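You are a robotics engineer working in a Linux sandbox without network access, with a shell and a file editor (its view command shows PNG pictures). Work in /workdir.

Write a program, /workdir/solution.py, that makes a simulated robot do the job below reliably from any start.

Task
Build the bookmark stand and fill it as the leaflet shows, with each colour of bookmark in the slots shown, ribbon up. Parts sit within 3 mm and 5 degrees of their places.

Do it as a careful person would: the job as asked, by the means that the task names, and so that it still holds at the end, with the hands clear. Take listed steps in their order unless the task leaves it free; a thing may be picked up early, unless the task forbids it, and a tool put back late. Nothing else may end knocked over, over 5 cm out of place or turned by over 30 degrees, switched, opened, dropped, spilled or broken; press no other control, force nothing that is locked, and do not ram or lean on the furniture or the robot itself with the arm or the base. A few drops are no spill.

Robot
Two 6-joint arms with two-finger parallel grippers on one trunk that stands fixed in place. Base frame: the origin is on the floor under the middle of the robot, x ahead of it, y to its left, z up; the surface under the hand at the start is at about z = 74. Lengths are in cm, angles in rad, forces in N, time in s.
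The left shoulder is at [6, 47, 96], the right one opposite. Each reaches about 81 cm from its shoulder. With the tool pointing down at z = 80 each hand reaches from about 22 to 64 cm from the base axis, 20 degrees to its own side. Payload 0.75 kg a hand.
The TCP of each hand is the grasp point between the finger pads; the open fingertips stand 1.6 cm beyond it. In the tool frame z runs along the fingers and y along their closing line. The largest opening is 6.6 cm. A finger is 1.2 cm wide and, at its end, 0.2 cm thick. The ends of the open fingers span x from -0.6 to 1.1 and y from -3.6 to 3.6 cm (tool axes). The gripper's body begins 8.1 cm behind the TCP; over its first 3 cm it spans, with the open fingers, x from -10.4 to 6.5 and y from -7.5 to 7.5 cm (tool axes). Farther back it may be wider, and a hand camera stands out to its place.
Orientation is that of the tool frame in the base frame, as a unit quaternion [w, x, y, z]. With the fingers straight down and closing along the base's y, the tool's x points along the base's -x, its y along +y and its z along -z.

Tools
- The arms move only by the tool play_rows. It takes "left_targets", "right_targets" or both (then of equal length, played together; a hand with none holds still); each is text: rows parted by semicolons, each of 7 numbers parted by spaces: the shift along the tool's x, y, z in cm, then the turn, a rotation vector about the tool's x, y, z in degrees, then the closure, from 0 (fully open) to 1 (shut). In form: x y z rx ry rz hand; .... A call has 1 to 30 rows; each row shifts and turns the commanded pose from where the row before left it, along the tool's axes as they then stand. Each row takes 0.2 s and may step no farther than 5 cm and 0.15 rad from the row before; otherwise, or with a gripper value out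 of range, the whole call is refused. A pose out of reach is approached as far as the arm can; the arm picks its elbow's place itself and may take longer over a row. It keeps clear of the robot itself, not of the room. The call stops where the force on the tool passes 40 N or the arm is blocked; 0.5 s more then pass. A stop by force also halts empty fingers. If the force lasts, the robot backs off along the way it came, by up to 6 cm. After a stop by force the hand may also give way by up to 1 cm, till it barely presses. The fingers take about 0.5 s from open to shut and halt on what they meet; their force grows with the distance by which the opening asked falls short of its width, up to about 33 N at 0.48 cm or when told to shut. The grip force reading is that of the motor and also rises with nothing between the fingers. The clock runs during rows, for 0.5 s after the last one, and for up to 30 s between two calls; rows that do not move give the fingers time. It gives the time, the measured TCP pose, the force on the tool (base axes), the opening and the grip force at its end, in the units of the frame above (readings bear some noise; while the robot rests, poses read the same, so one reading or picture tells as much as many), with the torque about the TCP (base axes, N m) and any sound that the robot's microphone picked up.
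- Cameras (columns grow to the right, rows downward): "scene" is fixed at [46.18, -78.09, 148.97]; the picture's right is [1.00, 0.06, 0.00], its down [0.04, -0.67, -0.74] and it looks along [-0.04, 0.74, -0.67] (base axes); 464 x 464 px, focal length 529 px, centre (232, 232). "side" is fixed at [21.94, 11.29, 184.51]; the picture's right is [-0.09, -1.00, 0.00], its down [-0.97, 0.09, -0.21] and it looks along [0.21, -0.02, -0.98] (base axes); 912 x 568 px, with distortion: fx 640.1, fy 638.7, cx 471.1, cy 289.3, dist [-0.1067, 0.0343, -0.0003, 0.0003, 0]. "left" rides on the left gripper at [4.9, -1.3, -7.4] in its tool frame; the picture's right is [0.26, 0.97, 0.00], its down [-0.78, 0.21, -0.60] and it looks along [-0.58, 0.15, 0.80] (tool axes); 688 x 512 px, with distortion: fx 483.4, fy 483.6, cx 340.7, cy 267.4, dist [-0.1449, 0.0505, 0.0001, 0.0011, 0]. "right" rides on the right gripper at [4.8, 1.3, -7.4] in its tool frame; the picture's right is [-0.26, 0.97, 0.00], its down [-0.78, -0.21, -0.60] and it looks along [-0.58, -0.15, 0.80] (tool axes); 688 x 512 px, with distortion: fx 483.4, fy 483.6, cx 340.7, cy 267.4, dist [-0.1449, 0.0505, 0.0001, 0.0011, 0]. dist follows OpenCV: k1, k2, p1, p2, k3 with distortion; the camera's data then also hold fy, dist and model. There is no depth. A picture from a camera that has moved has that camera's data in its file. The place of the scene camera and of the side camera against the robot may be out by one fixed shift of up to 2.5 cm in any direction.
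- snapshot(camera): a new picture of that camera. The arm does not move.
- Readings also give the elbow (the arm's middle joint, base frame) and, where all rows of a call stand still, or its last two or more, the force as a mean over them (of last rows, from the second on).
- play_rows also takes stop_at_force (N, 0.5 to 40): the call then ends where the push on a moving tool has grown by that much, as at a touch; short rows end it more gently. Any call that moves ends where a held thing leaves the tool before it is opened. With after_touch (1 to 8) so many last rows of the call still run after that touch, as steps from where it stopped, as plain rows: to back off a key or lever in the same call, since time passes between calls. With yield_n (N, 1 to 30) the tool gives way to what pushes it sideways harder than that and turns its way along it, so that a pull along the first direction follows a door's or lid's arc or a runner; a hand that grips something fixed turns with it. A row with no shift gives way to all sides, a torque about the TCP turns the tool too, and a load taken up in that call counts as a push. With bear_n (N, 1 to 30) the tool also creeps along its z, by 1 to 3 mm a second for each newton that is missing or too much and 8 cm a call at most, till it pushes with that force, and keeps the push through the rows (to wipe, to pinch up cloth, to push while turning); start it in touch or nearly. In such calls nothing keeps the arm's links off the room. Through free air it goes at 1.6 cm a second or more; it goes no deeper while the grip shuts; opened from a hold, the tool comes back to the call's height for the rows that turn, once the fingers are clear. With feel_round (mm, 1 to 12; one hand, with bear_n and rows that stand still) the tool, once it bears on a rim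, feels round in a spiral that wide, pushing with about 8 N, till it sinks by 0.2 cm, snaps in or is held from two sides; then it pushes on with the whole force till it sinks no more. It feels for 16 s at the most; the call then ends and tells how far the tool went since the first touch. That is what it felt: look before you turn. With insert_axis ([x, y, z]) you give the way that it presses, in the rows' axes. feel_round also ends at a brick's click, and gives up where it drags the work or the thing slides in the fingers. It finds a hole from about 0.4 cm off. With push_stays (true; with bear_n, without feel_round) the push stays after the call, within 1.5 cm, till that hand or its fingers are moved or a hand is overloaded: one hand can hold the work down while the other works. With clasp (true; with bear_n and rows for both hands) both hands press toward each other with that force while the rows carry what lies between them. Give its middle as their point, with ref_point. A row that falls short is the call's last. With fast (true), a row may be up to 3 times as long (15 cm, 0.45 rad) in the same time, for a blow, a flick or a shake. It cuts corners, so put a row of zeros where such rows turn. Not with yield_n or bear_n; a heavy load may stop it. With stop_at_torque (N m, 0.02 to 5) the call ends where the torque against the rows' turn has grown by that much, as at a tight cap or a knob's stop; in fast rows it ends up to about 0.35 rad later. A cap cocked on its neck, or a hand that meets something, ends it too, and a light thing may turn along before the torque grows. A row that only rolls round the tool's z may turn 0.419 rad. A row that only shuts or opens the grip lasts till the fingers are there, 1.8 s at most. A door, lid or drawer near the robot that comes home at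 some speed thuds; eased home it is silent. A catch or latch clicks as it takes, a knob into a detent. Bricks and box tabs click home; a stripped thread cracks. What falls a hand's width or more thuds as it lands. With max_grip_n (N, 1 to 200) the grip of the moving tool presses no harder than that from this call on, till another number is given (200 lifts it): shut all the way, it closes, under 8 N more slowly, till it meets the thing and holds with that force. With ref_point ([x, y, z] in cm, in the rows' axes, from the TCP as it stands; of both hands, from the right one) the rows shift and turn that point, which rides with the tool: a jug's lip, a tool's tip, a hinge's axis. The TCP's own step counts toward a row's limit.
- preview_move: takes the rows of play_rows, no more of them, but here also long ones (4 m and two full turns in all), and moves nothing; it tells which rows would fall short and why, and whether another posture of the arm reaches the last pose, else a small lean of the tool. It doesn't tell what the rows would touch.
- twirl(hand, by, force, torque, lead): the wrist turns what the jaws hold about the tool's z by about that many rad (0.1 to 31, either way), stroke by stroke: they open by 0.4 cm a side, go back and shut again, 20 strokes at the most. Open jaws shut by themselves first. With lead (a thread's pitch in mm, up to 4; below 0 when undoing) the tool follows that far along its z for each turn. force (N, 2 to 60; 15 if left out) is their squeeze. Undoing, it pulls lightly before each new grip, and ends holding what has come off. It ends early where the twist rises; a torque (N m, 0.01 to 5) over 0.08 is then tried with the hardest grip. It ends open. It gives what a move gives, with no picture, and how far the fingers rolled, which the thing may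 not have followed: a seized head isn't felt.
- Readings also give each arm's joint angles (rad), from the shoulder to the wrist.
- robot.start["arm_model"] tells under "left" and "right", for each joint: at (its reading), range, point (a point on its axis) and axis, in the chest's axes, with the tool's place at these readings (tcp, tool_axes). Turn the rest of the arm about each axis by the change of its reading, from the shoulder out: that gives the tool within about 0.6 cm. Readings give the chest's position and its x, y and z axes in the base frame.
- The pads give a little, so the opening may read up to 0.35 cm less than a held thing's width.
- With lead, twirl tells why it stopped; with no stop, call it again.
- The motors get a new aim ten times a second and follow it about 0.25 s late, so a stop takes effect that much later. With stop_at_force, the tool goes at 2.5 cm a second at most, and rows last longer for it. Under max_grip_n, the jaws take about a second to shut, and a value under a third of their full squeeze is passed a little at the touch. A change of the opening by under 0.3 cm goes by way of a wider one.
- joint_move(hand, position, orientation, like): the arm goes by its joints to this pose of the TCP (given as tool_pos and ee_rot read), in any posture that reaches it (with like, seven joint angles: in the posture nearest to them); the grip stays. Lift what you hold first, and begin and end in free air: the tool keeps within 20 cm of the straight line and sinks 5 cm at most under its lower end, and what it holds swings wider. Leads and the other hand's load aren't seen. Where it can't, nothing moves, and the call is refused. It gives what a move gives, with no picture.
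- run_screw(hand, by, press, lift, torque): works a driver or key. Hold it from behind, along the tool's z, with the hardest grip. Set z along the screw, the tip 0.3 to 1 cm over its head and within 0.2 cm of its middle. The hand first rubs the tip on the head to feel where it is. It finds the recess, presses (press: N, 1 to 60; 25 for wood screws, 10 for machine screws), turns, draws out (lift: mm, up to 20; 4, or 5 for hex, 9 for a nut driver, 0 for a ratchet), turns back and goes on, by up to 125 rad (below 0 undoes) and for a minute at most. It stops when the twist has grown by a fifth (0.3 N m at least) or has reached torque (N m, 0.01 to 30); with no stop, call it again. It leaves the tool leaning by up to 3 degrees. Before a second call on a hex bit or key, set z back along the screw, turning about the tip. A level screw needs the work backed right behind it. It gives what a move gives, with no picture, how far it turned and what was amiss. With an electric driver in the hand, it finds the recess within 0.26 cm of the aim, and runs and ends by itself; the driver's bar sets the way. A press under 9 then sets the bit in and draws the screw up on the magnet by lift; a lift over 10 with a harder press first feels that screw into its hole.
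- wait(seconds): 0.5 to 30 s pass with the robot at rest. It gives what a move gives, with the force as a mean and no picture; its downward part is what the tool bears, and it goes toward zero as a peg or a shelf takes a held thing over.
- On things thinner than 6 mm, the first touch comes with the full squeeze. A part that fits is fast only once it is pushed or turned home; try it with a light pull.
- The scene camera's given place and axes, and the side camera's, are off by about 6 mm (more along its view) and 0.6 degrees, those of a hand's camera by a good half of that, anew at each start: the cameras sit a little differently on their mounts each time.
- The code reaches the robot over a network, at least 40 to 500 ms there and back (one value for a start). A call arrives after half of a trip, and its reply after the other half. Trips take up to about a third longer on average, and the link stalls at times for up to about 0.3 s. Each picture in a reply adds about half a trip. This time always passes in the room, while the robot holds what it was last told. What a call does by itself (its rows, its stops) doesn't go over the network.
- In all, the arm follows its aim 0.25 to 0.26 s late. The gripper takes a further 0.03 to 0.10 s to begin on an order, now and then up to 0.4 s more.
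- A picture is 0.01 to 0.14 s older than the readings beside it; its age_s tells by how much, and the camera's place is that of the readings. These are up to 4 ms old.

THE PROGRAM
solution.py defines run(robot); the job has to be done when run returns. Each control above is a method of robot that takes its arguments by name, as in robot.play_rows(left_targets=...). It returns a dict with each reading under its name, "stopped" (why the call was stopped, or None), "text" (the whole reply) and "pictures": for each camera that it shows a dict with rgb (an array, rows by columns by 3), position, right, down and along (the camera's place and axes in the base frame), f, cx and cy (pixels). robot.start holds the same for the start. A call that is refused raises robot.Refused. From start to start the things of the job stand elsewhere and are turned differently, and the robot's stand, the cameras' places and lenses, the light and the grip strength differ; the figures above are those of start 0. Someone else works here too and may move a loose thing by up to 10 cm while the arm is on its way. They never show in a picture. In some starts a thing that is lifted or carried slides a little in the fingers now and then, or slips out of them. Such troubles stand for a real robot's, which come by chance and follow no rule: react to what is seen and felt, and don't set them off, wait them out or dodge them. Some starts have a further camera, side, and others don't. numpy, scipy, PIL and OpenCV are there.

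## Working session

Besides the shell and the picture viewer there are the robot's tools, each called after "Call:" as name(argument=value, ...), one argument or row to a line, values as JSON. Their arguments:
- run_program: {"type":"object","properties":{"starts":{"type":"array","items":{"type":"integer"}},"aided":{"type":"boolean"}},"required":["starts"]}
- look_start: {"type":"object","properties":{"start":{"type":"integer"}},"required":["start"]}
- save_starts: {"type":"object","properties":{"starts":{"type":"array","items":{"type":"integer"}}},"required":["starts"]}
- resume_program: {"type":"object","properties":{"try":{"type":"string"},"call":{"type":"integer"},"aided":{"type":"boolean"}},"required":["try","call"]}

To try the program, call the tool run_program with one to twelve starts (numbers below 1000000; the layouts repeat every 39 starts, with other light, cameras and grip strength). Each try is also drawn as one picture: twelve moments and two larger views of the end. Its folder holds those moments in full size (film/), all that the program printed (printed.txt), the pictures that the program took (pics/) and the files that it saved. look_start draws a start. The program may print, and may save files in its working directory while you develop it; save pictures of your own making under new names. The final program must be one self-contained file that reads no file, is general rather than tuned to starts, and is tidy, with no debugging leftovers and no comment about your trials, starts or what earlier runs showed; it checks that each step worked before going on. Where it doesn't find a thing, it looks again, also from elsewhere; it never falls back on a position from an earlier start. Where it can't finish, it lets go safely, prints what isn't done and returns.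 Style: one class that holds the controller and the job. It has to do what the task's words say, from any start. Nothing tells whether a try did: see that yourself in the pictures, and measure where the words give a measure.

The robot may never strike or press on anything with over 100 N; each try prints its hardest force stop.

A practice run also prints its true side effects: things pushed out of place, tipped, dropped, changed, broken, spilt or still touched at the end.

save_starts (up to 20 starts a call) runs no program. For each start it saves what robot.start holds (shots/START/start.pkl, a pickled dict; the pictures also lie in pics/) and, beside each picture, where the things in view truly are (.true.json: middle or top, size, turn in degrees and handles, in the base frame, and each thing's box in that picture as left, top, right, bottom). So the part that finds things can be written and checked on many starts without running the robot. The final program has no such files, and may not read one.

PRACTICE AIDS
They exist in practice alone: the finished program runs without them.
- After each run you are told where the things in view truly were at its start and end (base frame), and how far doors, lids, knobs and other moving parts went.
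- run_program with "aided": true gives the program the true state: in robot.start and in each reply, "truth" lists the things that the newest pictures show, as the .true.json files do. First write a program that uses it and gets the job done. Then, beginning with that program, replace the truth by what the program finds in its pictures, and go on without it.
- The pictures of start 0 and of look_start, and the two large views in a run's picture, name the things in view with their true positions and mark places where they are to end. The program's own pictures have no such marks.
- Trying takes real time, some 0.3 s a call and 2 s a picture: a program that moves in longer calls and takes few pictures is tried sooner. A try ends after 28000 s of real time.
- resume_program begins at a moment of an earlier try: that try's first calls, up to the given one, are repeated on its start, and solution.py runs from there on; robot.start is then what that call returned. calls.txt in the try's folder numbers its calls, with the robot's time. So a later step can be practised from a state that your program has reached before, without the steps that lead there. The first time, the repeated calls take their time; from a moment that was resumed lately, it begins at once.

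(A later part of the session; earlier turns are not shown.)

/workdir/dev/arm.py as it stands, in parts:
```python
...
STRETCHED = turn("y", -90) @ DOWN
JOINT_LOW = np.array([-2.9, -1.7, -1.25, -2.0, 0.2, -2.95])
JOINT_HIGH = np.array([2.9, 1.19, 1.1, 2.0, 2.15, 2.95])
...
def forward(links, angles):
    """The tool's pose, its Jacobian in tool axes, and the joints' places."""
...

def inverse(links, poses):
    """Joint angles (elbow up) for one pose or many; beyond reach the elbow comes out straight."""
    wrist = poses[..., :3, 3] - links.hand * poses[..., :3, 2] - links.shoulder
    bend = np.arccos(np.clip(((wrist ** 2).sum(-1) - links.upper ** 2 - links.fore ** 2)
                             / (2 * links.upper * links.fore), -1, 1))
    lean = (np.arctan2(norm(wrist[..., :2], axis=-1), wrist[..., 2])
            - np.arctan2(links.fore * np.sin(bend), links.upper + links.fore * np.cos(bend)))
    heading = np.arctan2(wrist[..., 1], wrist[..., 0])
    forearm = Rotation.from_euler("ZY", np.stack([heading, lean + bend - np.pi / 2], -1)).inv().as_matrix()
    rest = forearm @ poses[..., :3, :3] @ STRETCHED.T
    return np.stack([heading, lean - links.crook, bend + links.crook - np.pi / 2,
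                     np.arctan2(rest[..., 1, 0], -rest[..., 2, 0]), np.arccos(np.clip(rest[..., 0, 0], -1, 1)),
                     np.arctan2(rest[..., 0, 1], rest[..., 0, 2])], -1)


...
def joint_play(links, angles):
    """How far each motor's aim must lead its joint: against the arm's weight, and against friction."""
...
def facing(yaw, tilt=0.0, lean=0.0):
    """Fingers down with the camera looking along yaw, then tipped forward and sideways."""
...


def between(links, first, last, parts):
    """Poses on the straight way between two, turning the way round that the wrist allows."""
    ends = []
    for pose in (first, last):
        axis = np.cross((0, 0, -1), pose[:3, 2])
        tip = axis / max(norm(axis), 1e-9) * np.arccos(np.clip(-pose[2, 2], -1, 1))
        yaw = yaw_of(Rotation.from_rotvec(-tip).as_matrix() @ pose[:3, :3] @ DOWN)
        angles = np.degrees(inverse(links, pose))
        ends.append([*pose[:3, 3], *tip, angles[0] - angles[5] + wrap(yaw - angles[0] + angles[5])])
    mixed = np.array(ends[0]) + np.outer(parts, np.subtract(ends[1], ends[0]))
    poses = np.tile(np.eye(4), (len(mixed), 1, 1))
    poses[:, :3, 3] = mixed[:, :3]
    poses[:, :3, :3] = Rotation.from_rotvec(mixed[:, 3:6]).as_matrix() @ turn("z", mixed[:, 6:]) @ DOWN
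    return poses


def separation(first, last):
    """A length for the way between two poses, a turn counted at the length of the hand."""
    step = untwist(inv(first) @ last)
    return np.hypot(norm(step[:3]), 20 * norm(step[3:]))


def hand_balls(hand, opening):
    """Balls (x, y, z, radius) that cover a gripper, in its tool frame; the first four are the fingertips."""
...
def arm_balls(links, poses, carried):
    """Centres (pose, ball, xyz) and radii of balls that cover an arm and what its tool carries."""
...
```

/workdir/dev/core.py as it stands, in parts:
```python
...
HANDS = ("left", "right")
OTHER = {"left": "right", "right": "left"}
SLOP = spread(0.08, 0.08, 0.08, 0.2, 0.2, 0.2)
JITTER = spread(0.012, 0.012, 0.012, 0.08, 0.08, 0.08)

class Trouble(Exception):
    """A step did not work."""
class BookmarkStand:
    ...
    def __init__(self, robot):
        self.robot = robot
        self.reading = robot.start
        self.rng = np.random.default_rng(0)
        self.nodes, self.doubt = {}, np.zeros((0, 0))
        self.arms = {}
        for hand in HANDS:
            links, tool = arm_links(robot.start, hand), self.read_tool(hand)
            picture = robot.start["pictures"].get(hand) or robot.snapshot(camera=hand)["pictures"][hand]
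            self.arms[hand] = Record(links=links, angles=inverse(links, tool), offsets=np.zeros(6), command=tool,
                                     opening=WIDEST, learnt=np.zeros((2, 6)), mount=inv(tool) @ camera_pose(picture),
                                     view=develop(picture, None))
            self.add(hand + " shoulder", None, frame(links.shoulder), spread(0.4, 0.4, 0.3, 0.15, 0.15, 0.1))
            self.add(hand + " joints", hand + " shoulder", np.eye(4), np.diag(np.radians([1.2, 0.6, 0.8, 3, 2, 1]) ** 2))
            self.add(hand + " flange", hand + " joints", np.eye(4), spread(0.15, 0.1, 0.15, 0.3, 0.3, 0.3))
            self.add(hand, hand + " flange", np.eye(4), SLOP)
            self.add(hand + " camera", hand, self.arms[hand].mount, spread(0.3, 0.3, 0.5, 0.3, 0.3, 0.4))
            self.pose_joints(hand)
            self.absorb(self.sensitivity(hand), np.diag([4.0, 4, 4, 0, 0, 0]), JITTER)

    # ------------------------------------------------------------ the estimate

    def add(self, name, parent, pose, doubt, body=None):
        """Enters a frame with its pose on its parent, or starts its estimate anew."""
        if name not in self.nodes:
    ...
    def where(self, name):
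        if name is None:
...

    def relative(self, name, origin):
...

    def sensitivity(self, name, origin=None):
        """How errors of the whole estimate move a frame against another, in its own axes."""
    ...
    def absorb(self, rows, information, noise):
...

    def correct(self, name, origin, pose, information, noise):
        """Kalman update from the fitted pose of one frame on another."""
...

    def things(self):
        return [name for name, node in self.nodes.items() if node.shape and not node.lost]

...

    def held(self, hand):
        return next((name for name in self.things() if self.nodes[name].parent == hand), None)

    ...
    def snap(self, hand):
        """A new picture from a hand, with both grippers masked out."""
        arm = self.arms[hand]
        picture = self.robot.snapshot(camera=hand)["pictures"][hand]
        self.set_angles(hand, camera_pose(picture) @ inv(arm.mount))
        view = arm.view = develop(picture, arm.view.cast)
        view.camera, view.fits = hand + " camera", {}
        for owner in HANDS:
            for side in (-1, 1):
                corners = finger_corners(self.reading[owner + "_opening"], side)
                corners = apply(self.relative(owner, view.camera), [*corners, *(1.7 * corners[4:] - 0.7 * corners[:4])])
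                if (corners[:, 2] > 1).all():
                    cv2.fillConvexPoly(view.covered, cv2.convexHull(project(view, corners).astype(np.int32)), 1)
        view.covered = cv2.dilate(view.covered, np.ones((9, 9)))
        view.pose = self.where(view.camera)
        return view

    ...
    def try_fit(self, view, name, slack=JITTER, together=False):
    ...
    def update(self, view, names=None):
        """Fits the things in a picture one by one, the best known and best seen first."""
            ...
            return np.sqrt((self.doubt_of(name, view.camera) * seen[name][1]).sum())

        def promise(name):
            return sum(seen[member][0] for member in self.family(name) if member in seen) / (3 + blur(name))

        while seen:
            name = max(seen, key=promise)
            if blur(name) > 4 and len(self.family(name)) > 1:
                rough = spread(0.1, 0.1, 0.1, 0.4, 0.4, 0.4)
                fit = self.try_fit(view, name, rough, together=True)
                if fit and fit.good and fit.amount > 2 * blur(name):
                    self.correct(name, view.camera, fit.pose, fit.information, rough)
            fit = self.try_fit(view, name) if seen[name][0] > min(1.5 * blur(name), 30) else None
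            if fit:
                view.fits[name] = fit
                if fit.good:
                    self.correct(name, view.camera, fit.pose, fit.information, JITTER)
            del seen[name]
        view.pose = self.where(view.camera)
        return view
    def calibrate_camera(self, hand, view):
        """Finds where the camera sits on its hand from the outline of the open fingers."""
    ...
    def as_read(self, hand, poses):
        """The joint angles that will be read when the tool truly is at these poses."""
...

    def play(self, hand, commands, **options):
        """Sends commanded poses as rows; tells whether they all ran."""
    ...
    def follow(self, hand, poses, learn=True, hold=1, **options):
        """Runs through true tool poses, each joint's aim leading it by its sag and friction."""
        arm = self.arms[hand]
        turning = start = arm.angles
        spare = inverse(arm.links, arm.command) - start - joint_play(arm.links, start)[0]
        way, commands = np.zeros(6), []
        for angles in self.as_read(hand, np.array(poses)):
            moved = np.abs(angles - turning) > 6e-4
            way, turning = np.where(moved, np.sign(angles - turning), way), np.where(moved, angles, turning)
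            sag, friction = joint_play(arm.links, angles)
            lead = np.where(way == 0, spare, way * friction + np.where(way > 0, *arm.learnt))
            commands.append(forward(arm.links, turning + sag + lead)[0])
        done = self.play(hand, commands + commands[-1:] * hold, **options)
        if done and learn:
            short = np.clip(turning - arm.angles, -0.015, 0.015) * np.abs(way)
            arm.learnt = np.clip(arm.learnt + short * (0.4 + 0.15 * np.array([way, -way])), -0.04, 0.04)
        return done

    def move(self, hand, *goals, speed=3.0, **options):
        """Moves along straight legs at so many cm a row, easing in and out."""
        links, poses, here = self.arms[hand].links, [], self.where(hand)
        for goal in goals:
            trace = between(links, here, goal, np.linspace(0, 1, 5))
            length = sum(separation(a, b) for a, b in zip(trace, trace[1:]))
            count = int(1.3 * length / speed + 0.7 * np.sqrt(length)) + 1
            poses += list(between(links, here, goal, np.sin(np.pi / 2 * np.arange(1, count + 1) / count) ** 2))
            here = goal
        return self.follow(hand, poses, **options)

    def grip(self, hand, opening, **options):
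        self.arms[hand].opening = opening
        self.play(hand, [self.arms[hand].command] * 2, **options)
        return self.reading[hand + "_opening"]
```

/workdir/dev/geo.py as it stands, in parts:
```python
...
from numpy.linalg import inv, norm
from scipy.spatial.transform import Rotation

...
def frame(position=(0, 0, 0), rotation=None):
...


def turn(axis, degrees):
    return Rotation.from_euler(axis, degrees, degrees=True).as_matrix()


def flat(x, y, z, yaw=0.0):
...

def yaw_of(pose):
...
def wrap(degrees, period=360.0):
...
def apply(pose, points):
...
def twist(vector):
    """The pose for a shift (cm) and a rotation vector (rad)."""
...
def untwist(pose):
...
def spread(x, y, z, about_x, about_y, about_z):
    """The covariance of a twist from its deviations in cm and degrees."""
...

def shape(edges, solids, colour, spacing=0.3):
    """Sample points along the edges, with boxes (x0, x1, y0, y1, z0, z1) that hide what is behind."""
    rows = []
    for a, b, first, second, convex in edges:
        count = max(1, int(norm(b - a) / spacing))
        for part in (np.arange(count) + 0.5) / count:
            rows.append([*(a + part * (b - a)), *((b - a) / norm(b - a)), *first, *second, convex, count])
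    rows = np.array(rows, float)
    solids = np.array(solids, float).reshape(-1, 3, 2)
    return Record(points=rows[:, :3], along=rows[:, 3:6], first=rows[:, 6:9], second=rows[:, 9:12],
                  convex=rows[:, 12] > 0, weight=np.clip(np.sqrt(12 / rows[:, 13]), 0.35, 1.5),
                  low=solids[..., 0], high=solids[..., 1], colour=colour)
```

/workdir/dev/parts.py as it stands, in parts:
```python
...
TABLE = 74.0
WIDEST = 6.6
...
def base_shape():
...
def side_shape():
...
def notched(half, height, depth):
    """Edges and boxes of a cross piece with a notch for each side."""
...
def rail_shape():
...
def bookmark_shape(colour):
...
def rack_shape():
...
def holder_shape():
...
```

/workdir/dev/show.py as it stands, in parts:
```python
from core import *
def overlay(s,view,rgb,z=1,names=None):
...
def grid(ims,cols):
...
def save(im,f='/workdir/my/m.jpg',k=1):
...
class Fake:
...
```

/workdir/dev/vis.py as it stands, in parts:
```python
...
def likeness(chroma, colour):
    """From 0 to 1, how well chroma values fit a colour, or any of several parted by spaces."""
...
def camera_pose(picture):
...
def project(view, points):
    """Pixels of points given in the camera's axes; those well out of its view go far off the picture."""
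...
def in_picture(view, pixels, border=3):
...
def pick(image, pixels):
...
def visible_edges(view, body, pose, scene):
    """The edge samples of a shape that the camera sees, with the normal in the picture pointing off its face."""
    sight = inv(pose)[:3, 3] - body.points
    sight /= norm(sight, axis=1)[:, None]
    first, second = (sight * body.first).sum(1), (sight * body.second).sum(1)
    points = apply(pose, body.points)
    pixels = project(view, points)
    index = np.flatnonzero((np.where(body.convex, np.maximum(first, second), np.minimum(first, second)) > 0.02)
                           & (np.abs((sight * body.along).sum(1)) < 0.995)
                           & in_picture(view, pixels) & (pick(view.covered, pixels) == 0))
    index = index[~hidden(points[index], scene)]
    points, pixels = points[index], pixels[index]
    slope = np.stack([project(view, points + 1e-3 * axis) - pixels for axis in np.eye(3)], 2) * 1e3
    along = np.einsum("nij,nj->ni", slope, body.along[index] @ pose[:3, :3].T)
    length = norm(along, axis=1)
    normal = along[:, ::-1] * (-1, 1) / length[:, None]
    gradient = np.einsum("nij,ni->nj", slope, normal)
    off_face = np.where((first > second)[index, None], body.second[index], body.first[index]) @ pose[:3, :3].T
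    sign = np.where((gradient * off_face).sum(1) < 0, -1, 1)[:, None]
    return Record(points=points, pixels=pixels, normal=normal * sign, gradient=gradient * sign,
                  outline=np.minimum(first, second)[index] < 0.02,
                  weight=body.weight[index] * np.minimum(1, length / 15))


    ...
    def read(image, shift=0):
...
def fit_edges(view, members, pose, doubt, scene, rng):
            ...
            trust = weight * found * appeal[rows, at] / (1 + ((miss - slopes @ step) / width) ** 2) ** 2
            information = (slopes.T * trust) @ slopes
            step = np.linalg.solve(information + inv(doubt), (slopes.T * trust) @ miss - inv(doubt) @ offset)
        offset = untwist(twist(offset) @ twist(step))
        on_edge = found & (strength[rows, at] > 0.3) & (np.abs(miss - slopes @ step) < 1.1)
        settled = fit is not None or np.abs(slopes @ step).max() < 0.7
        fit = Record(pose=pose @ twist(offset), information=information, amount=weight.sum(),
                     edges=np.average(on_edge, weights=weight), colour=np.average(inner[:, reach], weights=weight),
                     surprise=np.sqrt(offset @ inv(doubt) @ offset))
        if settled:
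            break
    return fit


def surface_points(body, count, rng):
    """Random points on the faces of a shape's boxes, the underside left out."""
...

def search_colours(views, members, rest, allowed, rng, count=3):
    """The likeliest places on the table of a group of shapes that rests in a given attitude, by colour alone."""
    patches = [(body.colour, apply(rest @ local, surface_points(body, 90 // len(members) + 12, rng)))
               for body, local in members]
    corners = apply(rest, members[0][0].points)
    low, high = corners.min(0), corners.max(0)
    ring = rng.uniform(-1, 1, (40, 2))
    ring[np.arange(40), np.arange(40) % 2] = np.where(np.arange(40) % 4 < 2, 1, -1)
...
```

View /workdir/my/m.png

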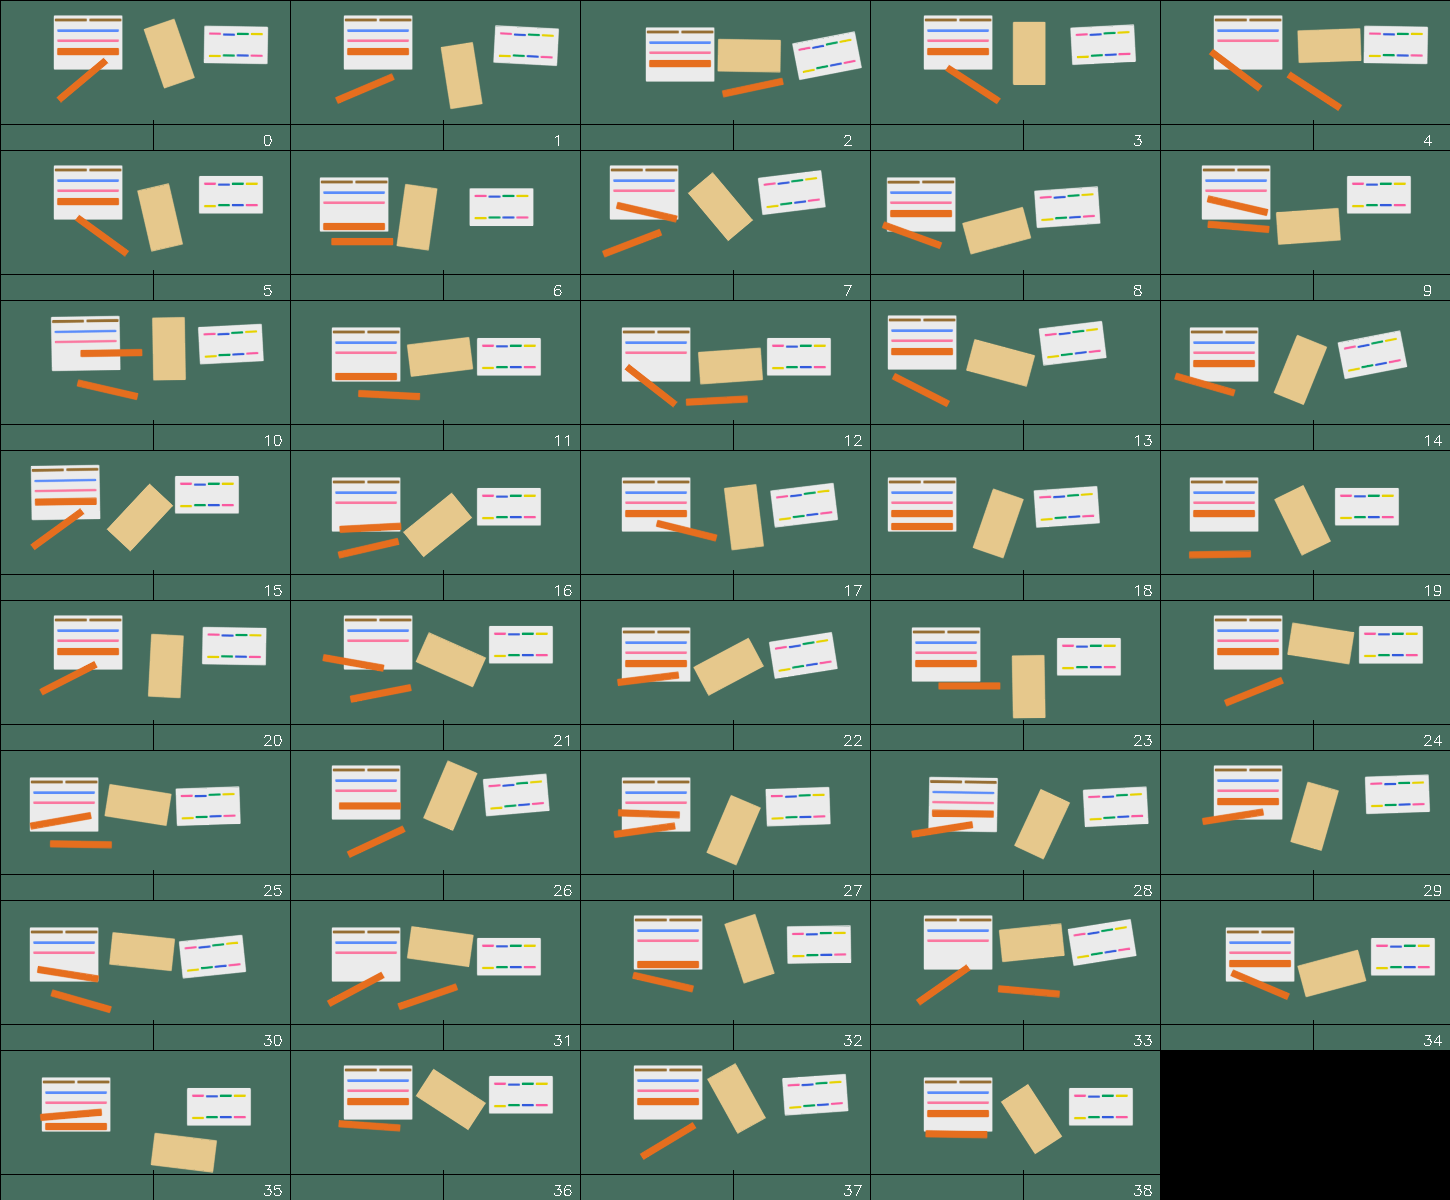

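```bash
cd /workdir/dev && df -h /workdir | tail -1 && python3 - <<'EOF'
import re
# ---- arm.py: joint-space travel, simple straight interpolation
s=open('arm.py').read()
a=s.index('def between(');b=s.index('def separation(')
s=s[:a]+'''def between(first, last, parts):
    """Poses on the straight way between two."""
    step = untwist(inv(first) @ last)
    return np.array([first @ twist(step * part) for part in parts])


def eased(length, speed):
    """Parts of a way, one for each row, that start and end gently."""
    count = int(1.3 * length / speed + 0.7 * np.sqrt(length)) + 1
    return np.sin(np.pi / 2 * np.arange(1, count + 1) / count) ** 2


'''+s[b:]
s=s.replace('''def inverse(links, poses):''','''def tool_poses(links, angles):
    """The tool's poses for many sets of joint angles."""
    upper = Rotation.from_euler("ZY", angles[:, :2] + (0, links.crook))
    forearm = Rotation.from_euler("ZY", np.c_[angles[:, 0], angles[:, 1] + angles[:, 2]])
    hand = forearm * Rotation.from_euler("XYX", angles[:, 3:])
    return frames(links.shoulder + upper.apply((0, 0, links.upper)) + forearm.apply((links.fore, 0, 0))
                  + hand.apply((links.hand, 0, 0)), hand.as_matrix() @ STRETCHED)


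def inverse(links, poses):''')
open('arm.py','w').write(s)
s=open('geo.py').read()
s=s.replace('''def turn(axis''','''def frames(positions, rotations):
    poses = np.tile(np.eye(4), (len(positions), 1, 1))
    poses[:, :3, 3], poses[:, :3, :3] = positions, rotations
    return poses


def raised(pose, height):
    return frame((0, 0, height)) @ pose


def turn(axis''')
s=s.replace('''def shape(edges''','''def box_distance(points, low, high):
    """The distance from points to the nearest of some boxes; negative inside."""
    beyond = np.maximum(low - points[..., None, :], points[..., None, :] - high)
    return (norm(np.maximum(beyond, 0), axis=-1) + np.minimum(beyond.max(-1), 0)).min(-1)


def box_corners(low, high):
    return np.array([(x, y, z) for x in (low[0], high[0]) for y in (low[1], high[1]) for z in (low[2], high[2])])


def shape(edges''')
s=s.replace('''                  low=solids[..., 0], high=solids[..., 1], colour=colour)''','''                  low=solids[..., 0], high=solids[..., 1], colour=colour,
                  probes=rows[np.unique(np.floor(rows[:, :3] / 2.2), axis=0, return_index=True)[1], :3])''')
open('geo.py','w').write(s)

s=open('vis.py').read()
a=s.index('def search_colours(')
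s=s[:a]+'''def paint(mask, view, corners):
    """Marks the outline of a convex solid, given in the camera's axes."""
    if (corners[:, 2] > 1).all():
        cv2.fillConvexPoly(mask, cv2.convexHull(project(view, corners).astype(np.int32)), 1)


def search_colours(view, camera, taken, members, rest, rng, count=3):
    """The likeliest places on the table of a group of shapes that rests in a given attitude, by colour alone."""
    patches = [(body.colour, apply(rest @ local, surface_points(body, 90 // len(members) + 12, rng)))
               for body, local in members]
    corners = apply(rest, members[0][0].points)
    low, high = corners.min(0), corners.max(0)
    ring = rng.uniform(-1, 1, (40, 2))
    ring[np.arange(40), np.arange(40) % 2] = np.where(np.arange(40) % 4 < 2, 1, -1)
    ring = np.c_[(low + high)[:2] / 2 + ring * ((high - low)[:2] / 2 + 2), np.full(40, low[2] + 0.5)]
    chroma, free = view.chroma[::2, ::2], (view.covered | taken)[::2, ::2] == 0
    like = {colour: likeness(chroma, colour) for colour in {"mat"} | {colour for colour, _ in patches}}
    layers = [((like[colour] - 0.7 * like["mat"] - 0.25) * free / len(patches), points) for colour, points in patches]
    layers.append((-like[patches[0][0]] * free, ring))

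    def look_up(image, points):
        pixels = project(view, apply(inv(camera), points))
        return pick(image, pixels / 2) * in_picture(view, pixels)

    def score(spots):
        rotations = turn("z", spots[:, 2:]).transpose(0, 2, 1)
        return sum(look_up(image, points @ rotations + (spots * (1, 1, 0))[:, None]).mean(1) for image, points in layers)

    spots = rng.uniform((18, -60, -180), (70, 65, 180), (40000, 3))
    lure = 1e-6 + sum(np.maximum(look_up(image, spots * (1, 1, 0) + (0, 0, points[:, 2].mean())), 0)
                      for image, points in layers).astype(float)
    spots = spots[rng.choice(len(spots), 2000, p=lure / lure.sum())] + rng.normal(size=(2000, 3)) * (1, 1, 30)
    marks = score(spots)
    found = []
    for _ in range(count):
        best = spots[np.argmax(marks)]
        for step in (3, 2, 1.2, 0.6, 0.3):
            draws = np.vstack([best, best + step * rng.normal(size=(120, 3)) * (1, 1, 3)])
            scores = score(draws)
            best = draws[np.argmax(scores)]
        found.append((scores.max(), flat(best[0], best[1], 0, best[2]) @ rest))
        for spot in (best, spots[np.argmax(marks)]):
            marks[(norm(spots[:, :2] - spot[:2], axis=1) < 3) & (np.abs(wrap(spots[:, 2] - spot[2])) < 25)] = -np.inf
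    return sorted(found, key=lambda item: -item[0])
'''
open('vis.py','w').write(s)

s=open('core.py').read()
s=s.replace('''JITTER = spread''','''ROUGH = spread(0.1, 0.1, 0.1, 0.4, 0.4, 0.4)
JITTER = spread''')
s=s.replace('''                rough = spread(0.1, 0.1, 0.1, 0.4, 0.4, 0.4)
''','').replace('name, rough, together','name, ROUGH, together').replace('fit.information, rough)','fit.information, ROUGH)')
a=s.index('    def things(self)');b=s.index('    def held(self')
s=s[:a]+'''    def known(self, name):
        return name is None or not self.nodes[name].lost and self.known(self.nodes[name].parent)

    def things(self):
        return [name for name, node in self.nodes.items() if node.shape and self.known(name)]

    def family(self, name):
        """A thing and all that rides on it."""
        return [name] + [member for child, node in self.nodes.items() if node.parent == name and not node.lost
                         for member in self.family(child)]

'''+s[b:]
s=s.replace('''                corners = apply(self.relative(owner, view.camera), [*corners, *(1.7 * corners[4:] - 0.7 * corners[:4])])
                if (corners[:, 2] > 1).all():
                    cv2.fillConvexPoly(view.covered, cv2.convexHull(project(view, corners).astype(np.int32)), 1)
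''','''                corners = [*corners, *(1.7 * corners[4:] - 0.7 * corners[:4])]
                paint(view.covered, view, apply(self.relative(owner, view.camera), corners))
''').replace('''        view.pose = self.where(view.camera)
''','')
s=s.replace('opening=WIDEST, learnt=np.zeros((2, 6)), mount=inv(tool) @ camera_pose(picture),\n                                     view=','opening=WIDEST, learnt=np.zeros((2, 6)), way=np.zeros(6),\n                                     mount=inv(tool) @ camera_pose(picture), view=')
s=s.replace('''        if done and learn:''','''        arm.way = np.where(way == 0, arm.way, way) * done
        if done and learn:''')
a=s.index('    def move(self');b=s.index('    def grip(self')
s=s[:a]+'''    def move(self, hand, *goals, speed=3.0, **options):
        """Moves along straight legs at so many cm a row."""
        poses = [self.where(hand)]
        for goal in goals:
            poses += list(between(poses[-1], goal, eased(separation(poses[-1], goal), speed)))
        return self.follow(hand, poses[1:], **options)

    def miss(self, hand, goal, points):
        """How far from their places some points that ride on the tool are, if the tool is to be at a goal."""
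        return norm((apply(self.where(hand), points) - apply(goal, points)) * (1, 1, 0.5), axis=-1).max()

    def settle(self, hand, goal, points, tolerance=0.05):
        """Edges each joint the rest of the way; one that has to turn back first crosses its dead band."""
        arm = self.arms[hand]
        wanted = self.as_read(hand, goal)
        for _ in range(7):
            if self.miss(hand, goal, points) < tolerance:
                return True
            short, jacobian = wanted - arm.angles, forward(arm.links, wanted)[1]
            lever = norm(jacobian[:3].T[:, None] + np.cross(jacobian[3:].T[:, None], points), axis=2).max(1)
            way = np.sign(short) * (np.abs(short) * lever > 0.35 * tolerance)
            lead = np.abs(way) * (0.9 * short + 0.7 * (way - arm.way) * joint_play(arm.links, wanted)[1])
            arm.way = np.where(way == 0, arm.way, way)
            if not self.play(hand, [forward(arm.links, inverse(arm.links, arm.command) + lead)[0]] * 2):
                break
        return self.miss(hand, goal, points) < tolerance

'''+s[b:]
open('core.py','w').write(s)
EOF
cat > plan.py <<'EOF'
#---

    # ------------------------------------------------------------ planning

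    def room(self):
        """Boxes that no arm may enter: the table, the robot's own stand, and what stands behind and beside the rack."""
        rack = self.where("rack") if self.known("rack") else flat(49, 35, TABLE, -90)
        leaflet = rack @ frame((0, 14, 0), turn("x", -30))
        return [(np.eye(4), np.array([(-99, -99, 0), (-99, -99, 0)]), np.array([(199, 99, TABLE), (17.5, 99, 85)])),
                (rack, np.array([(-99, -99, 0), (20, 16, 0)]), np.array([(-37, 99, 199), (199, 99, 10)])),
                (leaflet, np.array([(-23, 0, 0)]), np.array([(23, 9, 32)]))]

    def distances(self, points, ignore=(), room=True):
        """How far points are from the room and from the things that no hand holds, up to 12 cm."""
        ignore = [*ignore, *map(self.held, HANDS)]
        solids = [(self.where(name), self.nodes[name].shape.low, self.nodes[name].shape.high)
                  for name in self.things() if name not in ignore]
        nearest = np.full(points.shape[:-1], 12.0)
        for pose, low, high in solids + (self.room() if room else []):
            local = apply(inv(pose), points)
            near = box_distance(local, low.min(0)[None], high.max(0)[None]) < nearest
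            nearest[near] = np.minimum(nearest[near], box_distance(local[near], low, high))
        return nearest

    def load_balls(self, hand):
        name, balls = self.held(hand), hand_balls(hand, self.reading[hand + "_opening"])
        if name is None:
            return balls
        probes = apply(self.relative(name, hand), self.nodes[name].shape.probes)
        return np.vstack([balls, np.c_[probes, np.full(len(probes), 0.3)]])

    def clearance(self, hand, poses, balls=None, ignore=(), other=True):
        """For each tool pose, how far the arm and its load stay from everything else."""
        centres, radii = arm_balls(self.arms[hand].links, poses, self.load_balls(hand) if balls is None else balls)
        free = (self.distances(centres, ignore) - radii).min(1)
        return np.minimum(free, self.arm_gap(OTHER[hand], centres, radii) - 1) if other else free

    def arm_gap(self, hand, centres, radii, poses=None):
        """How far sets of balls stay from an arm, as it stands or in any of some poses."""
        poses = self.where(hand)[None] if poses is None else poses
        others, sizes = arm_balls(self.arms[hand].links, poses, self.load_balls(hand))
        gaps = cdist(centres.reshape(-1, 3), others.reshape(-1, 3)) - np.tile(sizes, len(poses))
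        return (gaps.min(1).reshape(centres.shape[:2]) - radii).min(1)

    def reach(self, hand, poses):
        """How far the joints stay from their limits at these true tool poses."""
        angles = self.as_read(hand, poses)
        return np.minimum(angles - JOINT_LOW, JOINT_HIGH - angles).min(-1)

    def route(self, hand, goal):
        """A way for the joints to a tool pose, bowed as far as needed to keep clear; and how clear it is."""
        links, here = self.arms[hand].links, self.where(hand)
        first, last = inverse(links, here), inverse(links, goal)
        parts = np.linspace(0, 1, 41)[:, None]
        blend = np.hstack([(1 - parts) ** 3, 3 * parts * (1 - parts) ** 2, 3 * parts ** 2 * (1 - parts), parts ** 3])
        ends = np.minimum(self.clearance(hand, np.array([here, goal])), 3) - 0.2
        best = (-np.inf, None)
        for attempt in range(60):
            shifts = np.tile((0.0, 0, 5 * (attempt % 6)), (2, 1)) + self.rng.normal(size=(2, 3)) * 2 * (attempt // 6)
            bows = inverse(links, np.array([frame(shifts[0]) @ here, frame(shifts[1]) @ goal]))
            bows[:, 5] = (first[5], last[5]) + wrap(bows[:, 5] - (first[5], last[5]), 2 * np.pi)
            poses = tool_poses(links, blend @ np.vstack([first, np.clip(bows, JOINT_LOW, JOINT_HIGH), last]))
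            needed = np.minimum(3, (ends + 0.25 * cdist(poses[:, :3, 3], poses[[0, -1], :3, 3])).min(1))
            best = max(best, ((self.clearance(hand, poses) - needed).min(), poses), key=lambda item: item[0])
            if best[0] >= 0:
                break
        return best

    def travel(self, hand, goal, speed=4.5):
        """Takes a hand to a pose through free air; the other arm makes way if it must."""
        spare, poses = self.route(hand, goal)
        if spare < 0 and not self.held(OTHER[hand]):
            other_spare, other_poses = self.route(OTHER[hand], HOME[OTHER[hand]])
            if other_spare > -1:
                self.glide(OTHER[hand], other_poses, speed)
                spare, poses = self.route(hand, goal)
        if spare < -1.5:
            raise Trouble(f"the {hand} arm finds no free way")
        self.glide(hand, poses, speed)

    def glide(self, hand, poses, speed):
        links = self.arms[hand].links
        gone = np.cumsum([0] + [separation(a, b) + 1e-6 for a, b in zip(poses, poses[1:])])
        angles = [np.interp(gone[-1] * eased(gone[-1], speed), gone, joint) for joint in inverse(links, poses).T]
        if not self.follow(hand, tool_poses(links, np.transpose(angles))):
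            raise Trouble(f"the {hand} arm was stopped on its way: {self.reading['stopped']}")

    def viewpoint(self, hand, target, distance, heading=None, pitch=55, avoid=None):
        """A free tool pose whose camera has a clear sight of a point, about along a heading and a pitch."""
        count, arm = 600, self.arms[hand]
        outward = np.degrees(np.arctan2(*(target - arm.links.shoulder)[1::-1]))
        wishes = np.array([outward if heading is None else heading, pitch, 0, distance, 0, 0])
        offsets = self.rng.normal(size=(count, 6)) * self.rng.uniform(0.2, 1.5, (count, 1))
        choices = wishes + offsets * (30, 14, 10, 0.2 * distance, 0.06, 0.06)
        axes = turn("ZYX", choices[:, :3])
        sight = np.c_[choices[:, 4], choices[:, 5] - 0.16, np.ones(count)]
        aside = Rotation.from_rotvec(np.cross(sight / norm(sight, axis=1)[:, None], (0, 0, 1))).as_matrix()
        eyes = target - axes[:, :, 0] * np.maximum(choices[:, 3:4], 14)
        poses = frames(eyes, axes[:, :, [1, 2, 0]] @ aside) @ self.relative(hand, hand + " camera")
        cost = (offsets ** 2).sum(1) + 20 * np.maximum(0.25 - self.reach(hand, poses), 0)
        chosen = np.flatnonzero(self.reach(hand, poses) > 0.05)
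        poses, eyes, cost = poses[chosen], eyes[chosen], cost[chosen]
        if len(chosen):
            free = np.minimum(self.clearance(hand, poses, other=False),
                              self.arm_gap(OTHER[hand], *arm_balls(arm.links, poses, self.load_balls(hand)), avoid) - 2)
            rays = eyes[:, None] + np.linspace(0, 0.8, 9)[:, None] * (target - eyes)[:, None]
            cost += 0.7 * np.maximum(4 - self.arm_gap(OTHER[hand], rays, np.zeros(9), avoid), 0) + 1000 * (free < 3.2)
        if not len(chosen) or cost.min() > 1000:
            return None
        return poses[np.argmin(cost)]
EOF
cat > find.py <<'EOF'
#---

    # ------------------------------------------------------------ finding things

    def lay_out_kit(self):
        """Enters the things of the kit; the rack, the holder and the loose parts are yet to be found."""
        self.add("rack", None, np.eye(4), ROUGH, rack_shape())
        for name, x in (("side 1", -7.2), ("side 2", 7.2)):
            self.add(name, "rack", flat(x, 9.4, 3.8), spread(0.1, 0.06, 0.06, 1, 0.5, 0.4), side_shape())
        for name, y, height, colour in (("sign", 0.8, 4.0, "rose"), ("back board", 5.0, 5.6, "sky")):
            self.add(name, "rack", flat(0, y, 0.8), spread(0.2, 0.06, 0.03, 1.5, 0.1, 0.3),
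                     shape(*notched(0.2, height, 1.0), colour))
        self.add("holder", None, np.eye(4), ROUGH, holder_shape())
        for index, name in enumerate(BOOKMARKS):
            self.add(name, "holder", flat((index % 4 - 1.5) * 5.8, 9 * (index // 4) - 4.5, 1.0),
                     spread(0.08, 0.06, 0.03, 1.5, 0.4, 0.8), bookmark_shape("green pink yellow blue"))
        self.add("base", None, np.eye(4), ROUGH, base_shape())
        for name in RAILS:
            self.add(name, None, np.eye(4), ROUGH, rail_shape())
        for name in ("rack", "holder", "base", *RAILS):
            self.nodes[name].lost = True

    def missing(self):
        return [name for name, node in self.nodes.items() if node.lost]

    def suppose(self, name, pose, view):
        """Puts a thing where a search by colour saw it."""
        lying = spread(30, 30, 0.4, 3, 1.5, 90) if name in RAILS else spread(30, 30, 0.02, 0.05, 0.05, 90)
        self.add(name, None, pose, lying)
        self.absorb(self.sensitivity(name, view.camera), inv(spread(1, 0.8, 1e4, 1e4, 1e4, 3)), JITTER)

    def discover(self, view, name):
        """Searches a picture for a thing and what rides on it."""
        taken = np.zeros_like(view.covered)
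        for other in self.things():
            if other in view.fits and view.fits[other].good:
                body, pose = self.nodes[other].shape, self.relative(other, view.camera)
                paint(taken, view, apply(pose, body.points))
        members = [(self.nodes[member].shape, self.relative(member, name)) for member in self.family(name)]
        rest, found = flat(0, 0, TABLE + 0.4 * (name in RAILS)), []
        for score, pose in search_colours(view, self.where(view.camera), taken, members, rest, self.rng):
            if score > 0.08:
                self.suppose(name, pose, view)
                fit = self.try_fit(view, name, ROUGH, together=True)
                self.note("cand", name, score, pose, fit)
                if fit and fit.good and fit.share > 0.45:
                    found.append((fit.edges * fit.colour * fit.share, pose, fit))
        self.nodes[name].lost = True
        if found:
            _, pose, fit = max(found, key=lambda item: item[0])
            self.suppose(name, pose, view)
            self.correct(name, view.camera, fit.pose, fit.information, ROUGH)
            self.update(view, self.family(name))

    def look(self, hand):
        """Takes a picture, corrects the estimate with it and searches it for what is missing."""
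        view = self.update(self.snap(hand))
        for name in self.missing():
            self.discover(view, name)
        return view
EOF
python3 - <<'EOF'
s=open('/workdir/dev/geo.py').read()
s=s.replace("from scipy.spatial.transform","from scipy.spatial.distance import cdist\nfrom scipy.spatial.transform")
open('/workdir/dev/geo.py','w').write(s)
s=open('/workdir/dev/vis.py').read()
s=s.replace('''    index = np.flatnonzero((np.where(body.convex, np.maximum(first, second), np.minimum(first, second)) > 0.02)
                           & (np.abs((sight * body.along).sum(1)) < 0.995)
                           & in_picture(view, pixels) & (pick(view.covered, pixels) == 0))
''','''    turned_up = ((np.where(body.convex, np.maximum(first, second), np.minimum(first, second)) > 0.02)
                 & (np.abs((sight * body.along).sum(1)) < 0.995))
    index = np.flatnonzero(turned_up & in_picture(view, pixels) & (pick(view.covered, pixels) == 0))
    share = len(index) / max(turned_up.sum(), 1)
''')
s=s.replace("outline=np.minimum(first, second)[index] < 0.02,","outline=np.minimum(first, second)[index] < 0.02, share=share,")
s=s.replace("surprise=np.sqrt(offset @ inv(doubt) @ offset))","share=sum(edges.share for _, edges in groups) / len(members),\n                     surprise=np.sqrt(offset @ inv(doubt) @ offset))")
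open('/workdir/dev/vis.py','w').write(s)
s=open('/workdir/dev/core.py').read()
s=s.replace('''SLOP = spread''','''HOME = {"left": frame((27, 42, 108), facing(-10)), "right": frame((27, -42, 108), facing(10))}
RAILS = ("rail 1", "rail 2")
BOOKMARKS = tuple(f"bookmark {number}" for number in range(1, 9))
SLOP = spread''')
s=s.replace('''            self.absorb(self.sensitivity(hand), np.diag([4.0, 4, 4, 0, 0, 0]), JITTER)
''','''            self.absorb(self.sensitivity(hand), np.diag([4.0, 4, 4, 0, 0, 0]), JITTER)
        self.lay_out_kit()

    def note(self, *items):  #DEV
        pass  #DEV
''')
open('/workdir/dev/core.py','w').write(s)
EOF
cat > build.py <<'EOF'
"""build.py [tail.py]  -> dev/sol.py (library) and solution.py (= library + tail); 'final' strips dev lines"""
import sys,os,re
D='/workdir/dev/'
s=open(D+'geo.py').read()
for f in ['parts','arm','vis','core','plan','find','job']:
    if os.path.exists(D+f+'.py'):
        t=open(D+f+'.py').read().split('#---\n',1)[1]
        s+=t if t.startswith('\n') else '\n\n'+t
open(D+'sol.py','w').write(s)
if sys.argv[1:]==['final']:
    s=''.join(l for l in s.splitlines(True) if '#DEV' not in l and 'self.note(' not in l)
    s=re.sub(r'\n\n\n(    \S)',r'\n\n\1',s)
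    open('/workdir/solution.py','w').write(s)
elif sys.argv[1:]:
    open('/workdir/solution.py','w').write(s+''.join('\n\n'+open(D+f).read().split('#---\n',1)[-1] for f in ['hook.py']+[a for a in sys.argv[1:] if a!='dev']))
EOF
sed -i 's/^from core import \*/from sol import */' show.py && python3 build.py && cat > b3.py <<'EOF'
from show import *
import pickle,time,sys
np.set_printoptions(linewidth=200,suppress=True,precision=2)
L=pickle.load(open('layouts.pkl','rb'))
class B(BookmarkStand):
    def note(s,t,n,sc,T,f):
        key={'base':'pine','rail 1':'orange','rail 2':'orange'}.get(n,n)
        d=min((norm((T-U)[:2,3]),wrap(yaw_of(T)-yaw_of(U),360 if n=='rack' else 180)) for c,U in L[k%39] if c==key)
        if V: print('   ',n,'%.2f d %.1f %.0f'%(sc,*d),f and 'e %.2f c %.2f sh %.2f su %.1f'%(f.edges,f.colour,f.share,f.surprise))
ims=[];V=1
for k in map(int,sys.argv[1:]):
    st=pickle.load(open(f'../shots/{k}/start.pkl','rb'));s=B(Fake(st))
    for h in HANDS:
        t=time.time();v=s.snap(h);s.calibrate_camera(h,v);v=s.look(h)
        print(k,h,'%.1fs'%(time.time()-t),{n:round(f.edges,2) for n,f in v.fits.items()})
        if v.fits: ims.append(overlay(s,v,st['pictures'][h]['rgb']))
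save(grid(ims[:6],2),k=.8)
EOF
OMP_NUM_THREADS=1 python3 b3.py 0 3 6 9 12 2>&1 | sed 's/np.float64//g'
```

```text
/dev/vda        252G  2.0G   80G   3% /
    rack 0.50 d 1.1 -5 e 0.76 c 0.88 sh 0.96 su 1.2
    rack 0.50 d 1.1 -5 e 0.76 c 0.88 sh 0.96 su 1.2
    rack 0.21 d 11.7 14 e 0.27 c 0.56 sh 0.56 su 2.5
    base 0.26 d 15.5 -6 e 0.27 c 0.95 sh 0.35 su 1.2
    base 0.21 d 15.0 0 e 0.34 c 0.95 sh 0.28 su 1.0
    base 0.19 d 7.4 -21 e 0.23 c 0.81 sh 0.15 su 2.8
    rail 1 0.42 d 0.6 -1 e 0.96 c 0.87 sh 1.00 su 1.4
    rail 1 0.38 d 4.5 -2 e 0.75 c 0.73 sh 0.88 su 1.0
    rail 1 0.37 d 0.8 -2 e 0.96 c 0.87 sh 1.00 su 1.3
0 left 1.3s {'rack': (0.67), 'side 2': (0.78), 'side 1': (0.69), 'back board': (0.9), 'sign': (0.81), 'rail 1': (0.97)}
    holder 0.30 d 10.8 58 e 0.18 c 0.70 sh 0.91 su 2.0
    holder 0.27 d 6.4 85 e 0.17 c 0.73 sh 0.80 su 1.0
    holder 0.27 d 16.9 50 e 0.17 c 0.58 sh 0.81 su 2.3
    base 0.35 d 1.2 -3 e 0.99 c 0.89 sh 0.52 su 1.3
    base 0.25 d 8.6 89 e 0.49 c 0.85 sh 0.36 su 1.2
    base 0.23 d 13.1 -18 e 0.23 c 0.77 sh 0.35 su 1.3
0 right 1.0s {'base': (0.98)}
    rack 0.48 d 2.0 -1 e 0.77 c 0.88 sh 0.89 su 1.7
    rack 0.48 d 2.0 -1 e 0.76 c 0.88 sh 0.89 su 1.7
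    rack 0.48 d 2.1 -0 e 0.75 c 0.88 sh 0.89 su 1.8
    base 0.36 d 0.5 0 e 0.90 c 0.94 sh 0.78 su 0.5
    base 0.16 d 12.3 51 e 0.05 c 0.73 sh 0.17 su 1.6
    base 0.14 d 12.6 -62 e 0.03 c 0.53 sh 0.25 su 0.5
    rail 1 0.43 d 2.1 -1 e 1.00 c 0.92 sh 0.78 su 1.7
    rail 1 0.37 d 1.6 -1 e 1.00 c 0.92 sh 0.79 su 2.2
    rail 1 0.37 d 2.8 -2 e 0.93 c 0.92 sh 0.67 su 2.9
    rail 2 0.12 d 16.3 -79 e 0.33 c 0.23 sh 1.00 su 2.3
    rail 2 0.12 d 16.5 -75 e 0.24 c 0.23 sh 1.00 su 2.1
3 left 1.4s {'rack': (0.71), 'side 2': (0.79), 'side 1': (0.63), 'back board': (0.94), 'sign': (0.85), 'base': (0.9), 'rail 1': (1.0)}
    holder 0.17 d 35.0 82 e 0.11 c 0.57 sh 0.59 su 0.9
    holder 0.15 d 30.7 73 e 0.10 c 0.56 sh 0.38 su 1.3
    holder 0.13 d 34.8 -78 e 0.11 c 0.52 sh 0.60 su 1.3
3 right 0.7s {}
    rack 0.41 d 2.9 2 e 0.76 c 0.85 sh 0.78 su 2.9
    rack 0.41 d 2.5 1 e 0.76 c 0.85 sh 0.78 su 2.9
    rack 0.40 d 3.0 1 e 0.76 c 0.85 sh 0.78 su 3.0
    base 0.25 d 6.4 -69 e 0.32 c 0.87 sh 0.23 su 3.8
    base 0.22 d 5.3 -78 e 0.47 c 0.89 sh 0.25 su 2.1
    base 0.21 d 2.1 -18 e 0.30 c 0.69 sh 0.14 su 0.4
    rail 1 0.18 d 29.5 7 e 0.41 c 0.33 sh 1.00 su 1.3
    rail 1 0.14 d 23.4 88 e 0.25 c 0.20 sh 1.00 su 1.5
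    rail 1 0.12 d 24.4 49 e 0.19 c 0.39 sh 1.00 su 1.6
    rail 2 0.17 d 28.7 5 e 0.46 c 0.27 sh 1.00 su 1.1
    rail 2 0.16 d 24.8 41 e 0.21 c 0.43 sh 1.00 su 0.8
    rail 2 0.14 d 18.4 -79 e 0.23 c 0.24 sh 1.00 su 0.8
6 left 1.4s {'rack': (0.77), 'side 2': (0.72), 'side 1': (0.74), 'back board': (0.91), 'sign': (0.86), 'rail 1': (0.34), 'rail 2': (0.48)}
    holder 0.14 d 38.1 -89 e 0.08 c 0.56 sh 0.45 su 1.0
6 right 0.5s {}
    rack 0.48 d 4.5 5 e 0.73 c 0.87 sh 0.95 su 3.4
    rack 0.48 d 4.4 5 e 0.73 c 0.86 sh 0.95 su 3.4
    rack 0.47 d 4.0 4 e 0.73 c 0.87 sh 0.95 su 3.0
    base 0.37 d 1.6 13 e 0.51 c 0.84 sh 0.57 su 4.2
    base 0.36 d 1.1 9 e 0.52 c 0.84 sh 0.57 su 3.3
    base 0.32 d 4.5 6 e 0.60 c 0.95 sh 0.33 su 2.2
    rail 1 0.63 d 1.0 1 e 0.93 c 0.90 sh 1.00 su 0.8
    rail 1 0.62 d 1.0 0 e 0.93 c 0.91 sh 1.00 su 0.8
    rail 1 0.62 d 1.1 0 e 0.93 c 0.91 sh 1.00 su 0.9
    rail 2 0.19 d 17.9 -67 e 0.28 c 0.25 sh 1.00 su 2.4
    rail 2 0.17 d 22.2 44 e 0.33 c 0.48 sh 1.00 su 1.2
    rail 2 0.13 d 18.6 80 e 0.16 c 0.41 sh 1.00 su 1.0
9 left 1.4s {'rack': (0.66), 'side 2': (0.81), 'side 1': (0.56), 'back board': (0.89), 'sign': (0.9), 'base': (0.56), 'rail 1': (0.92)}
9 right 0.4s {}
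    rack 0.33 d 2.6 4 e 0.81 c 0.78 sh 0.74 su 2.1
    rack 0.33 d 3.7 8 e 0.81 c 0.78 sh 0.74 su 3.0
    base 0.12 d 3.1 8 e 0.49 c 0.68 sh 0.24 su 2.7
    base 0.11 d 11.3 81 e 0.20 c 0.72 sh 0.18 su 1.1
    base 0.11 d 8.4 83 e 0.43 c 0.76 sh 0.16 su 2.7
    rail 1 0.23 d 1.2 3 e 0.90 c 0.97 sh 0.65 su 2.0
    rail 1 0.23 d 2.1 3 e 0.92 c 0.97 sh 0.65 su 2.8
    rail 1 0.22 d 7.8 2 e 0.73 c 0.97 sh 0.40 su 1.2
    rail 2 0.16 d 32.5 74 e 0.25 c 0.46 sh 1.00 su 1.1
    rail 2 0.14 d 34.2 51 e 0.31 c 0.46 sh 1.00 su 2.3
    rail 2 0.14 d 27.9 -26 e 0.22 c 0.50 sh 1.00 su 1.3
12 left 1.2s {'rack': (0.72), 'side 2': (0.82), 'side 1': (0.77), 'back board': (0.94), 'sign': (0.93), 'rail 1': (0.93)}
12 right 0.5s {}
```

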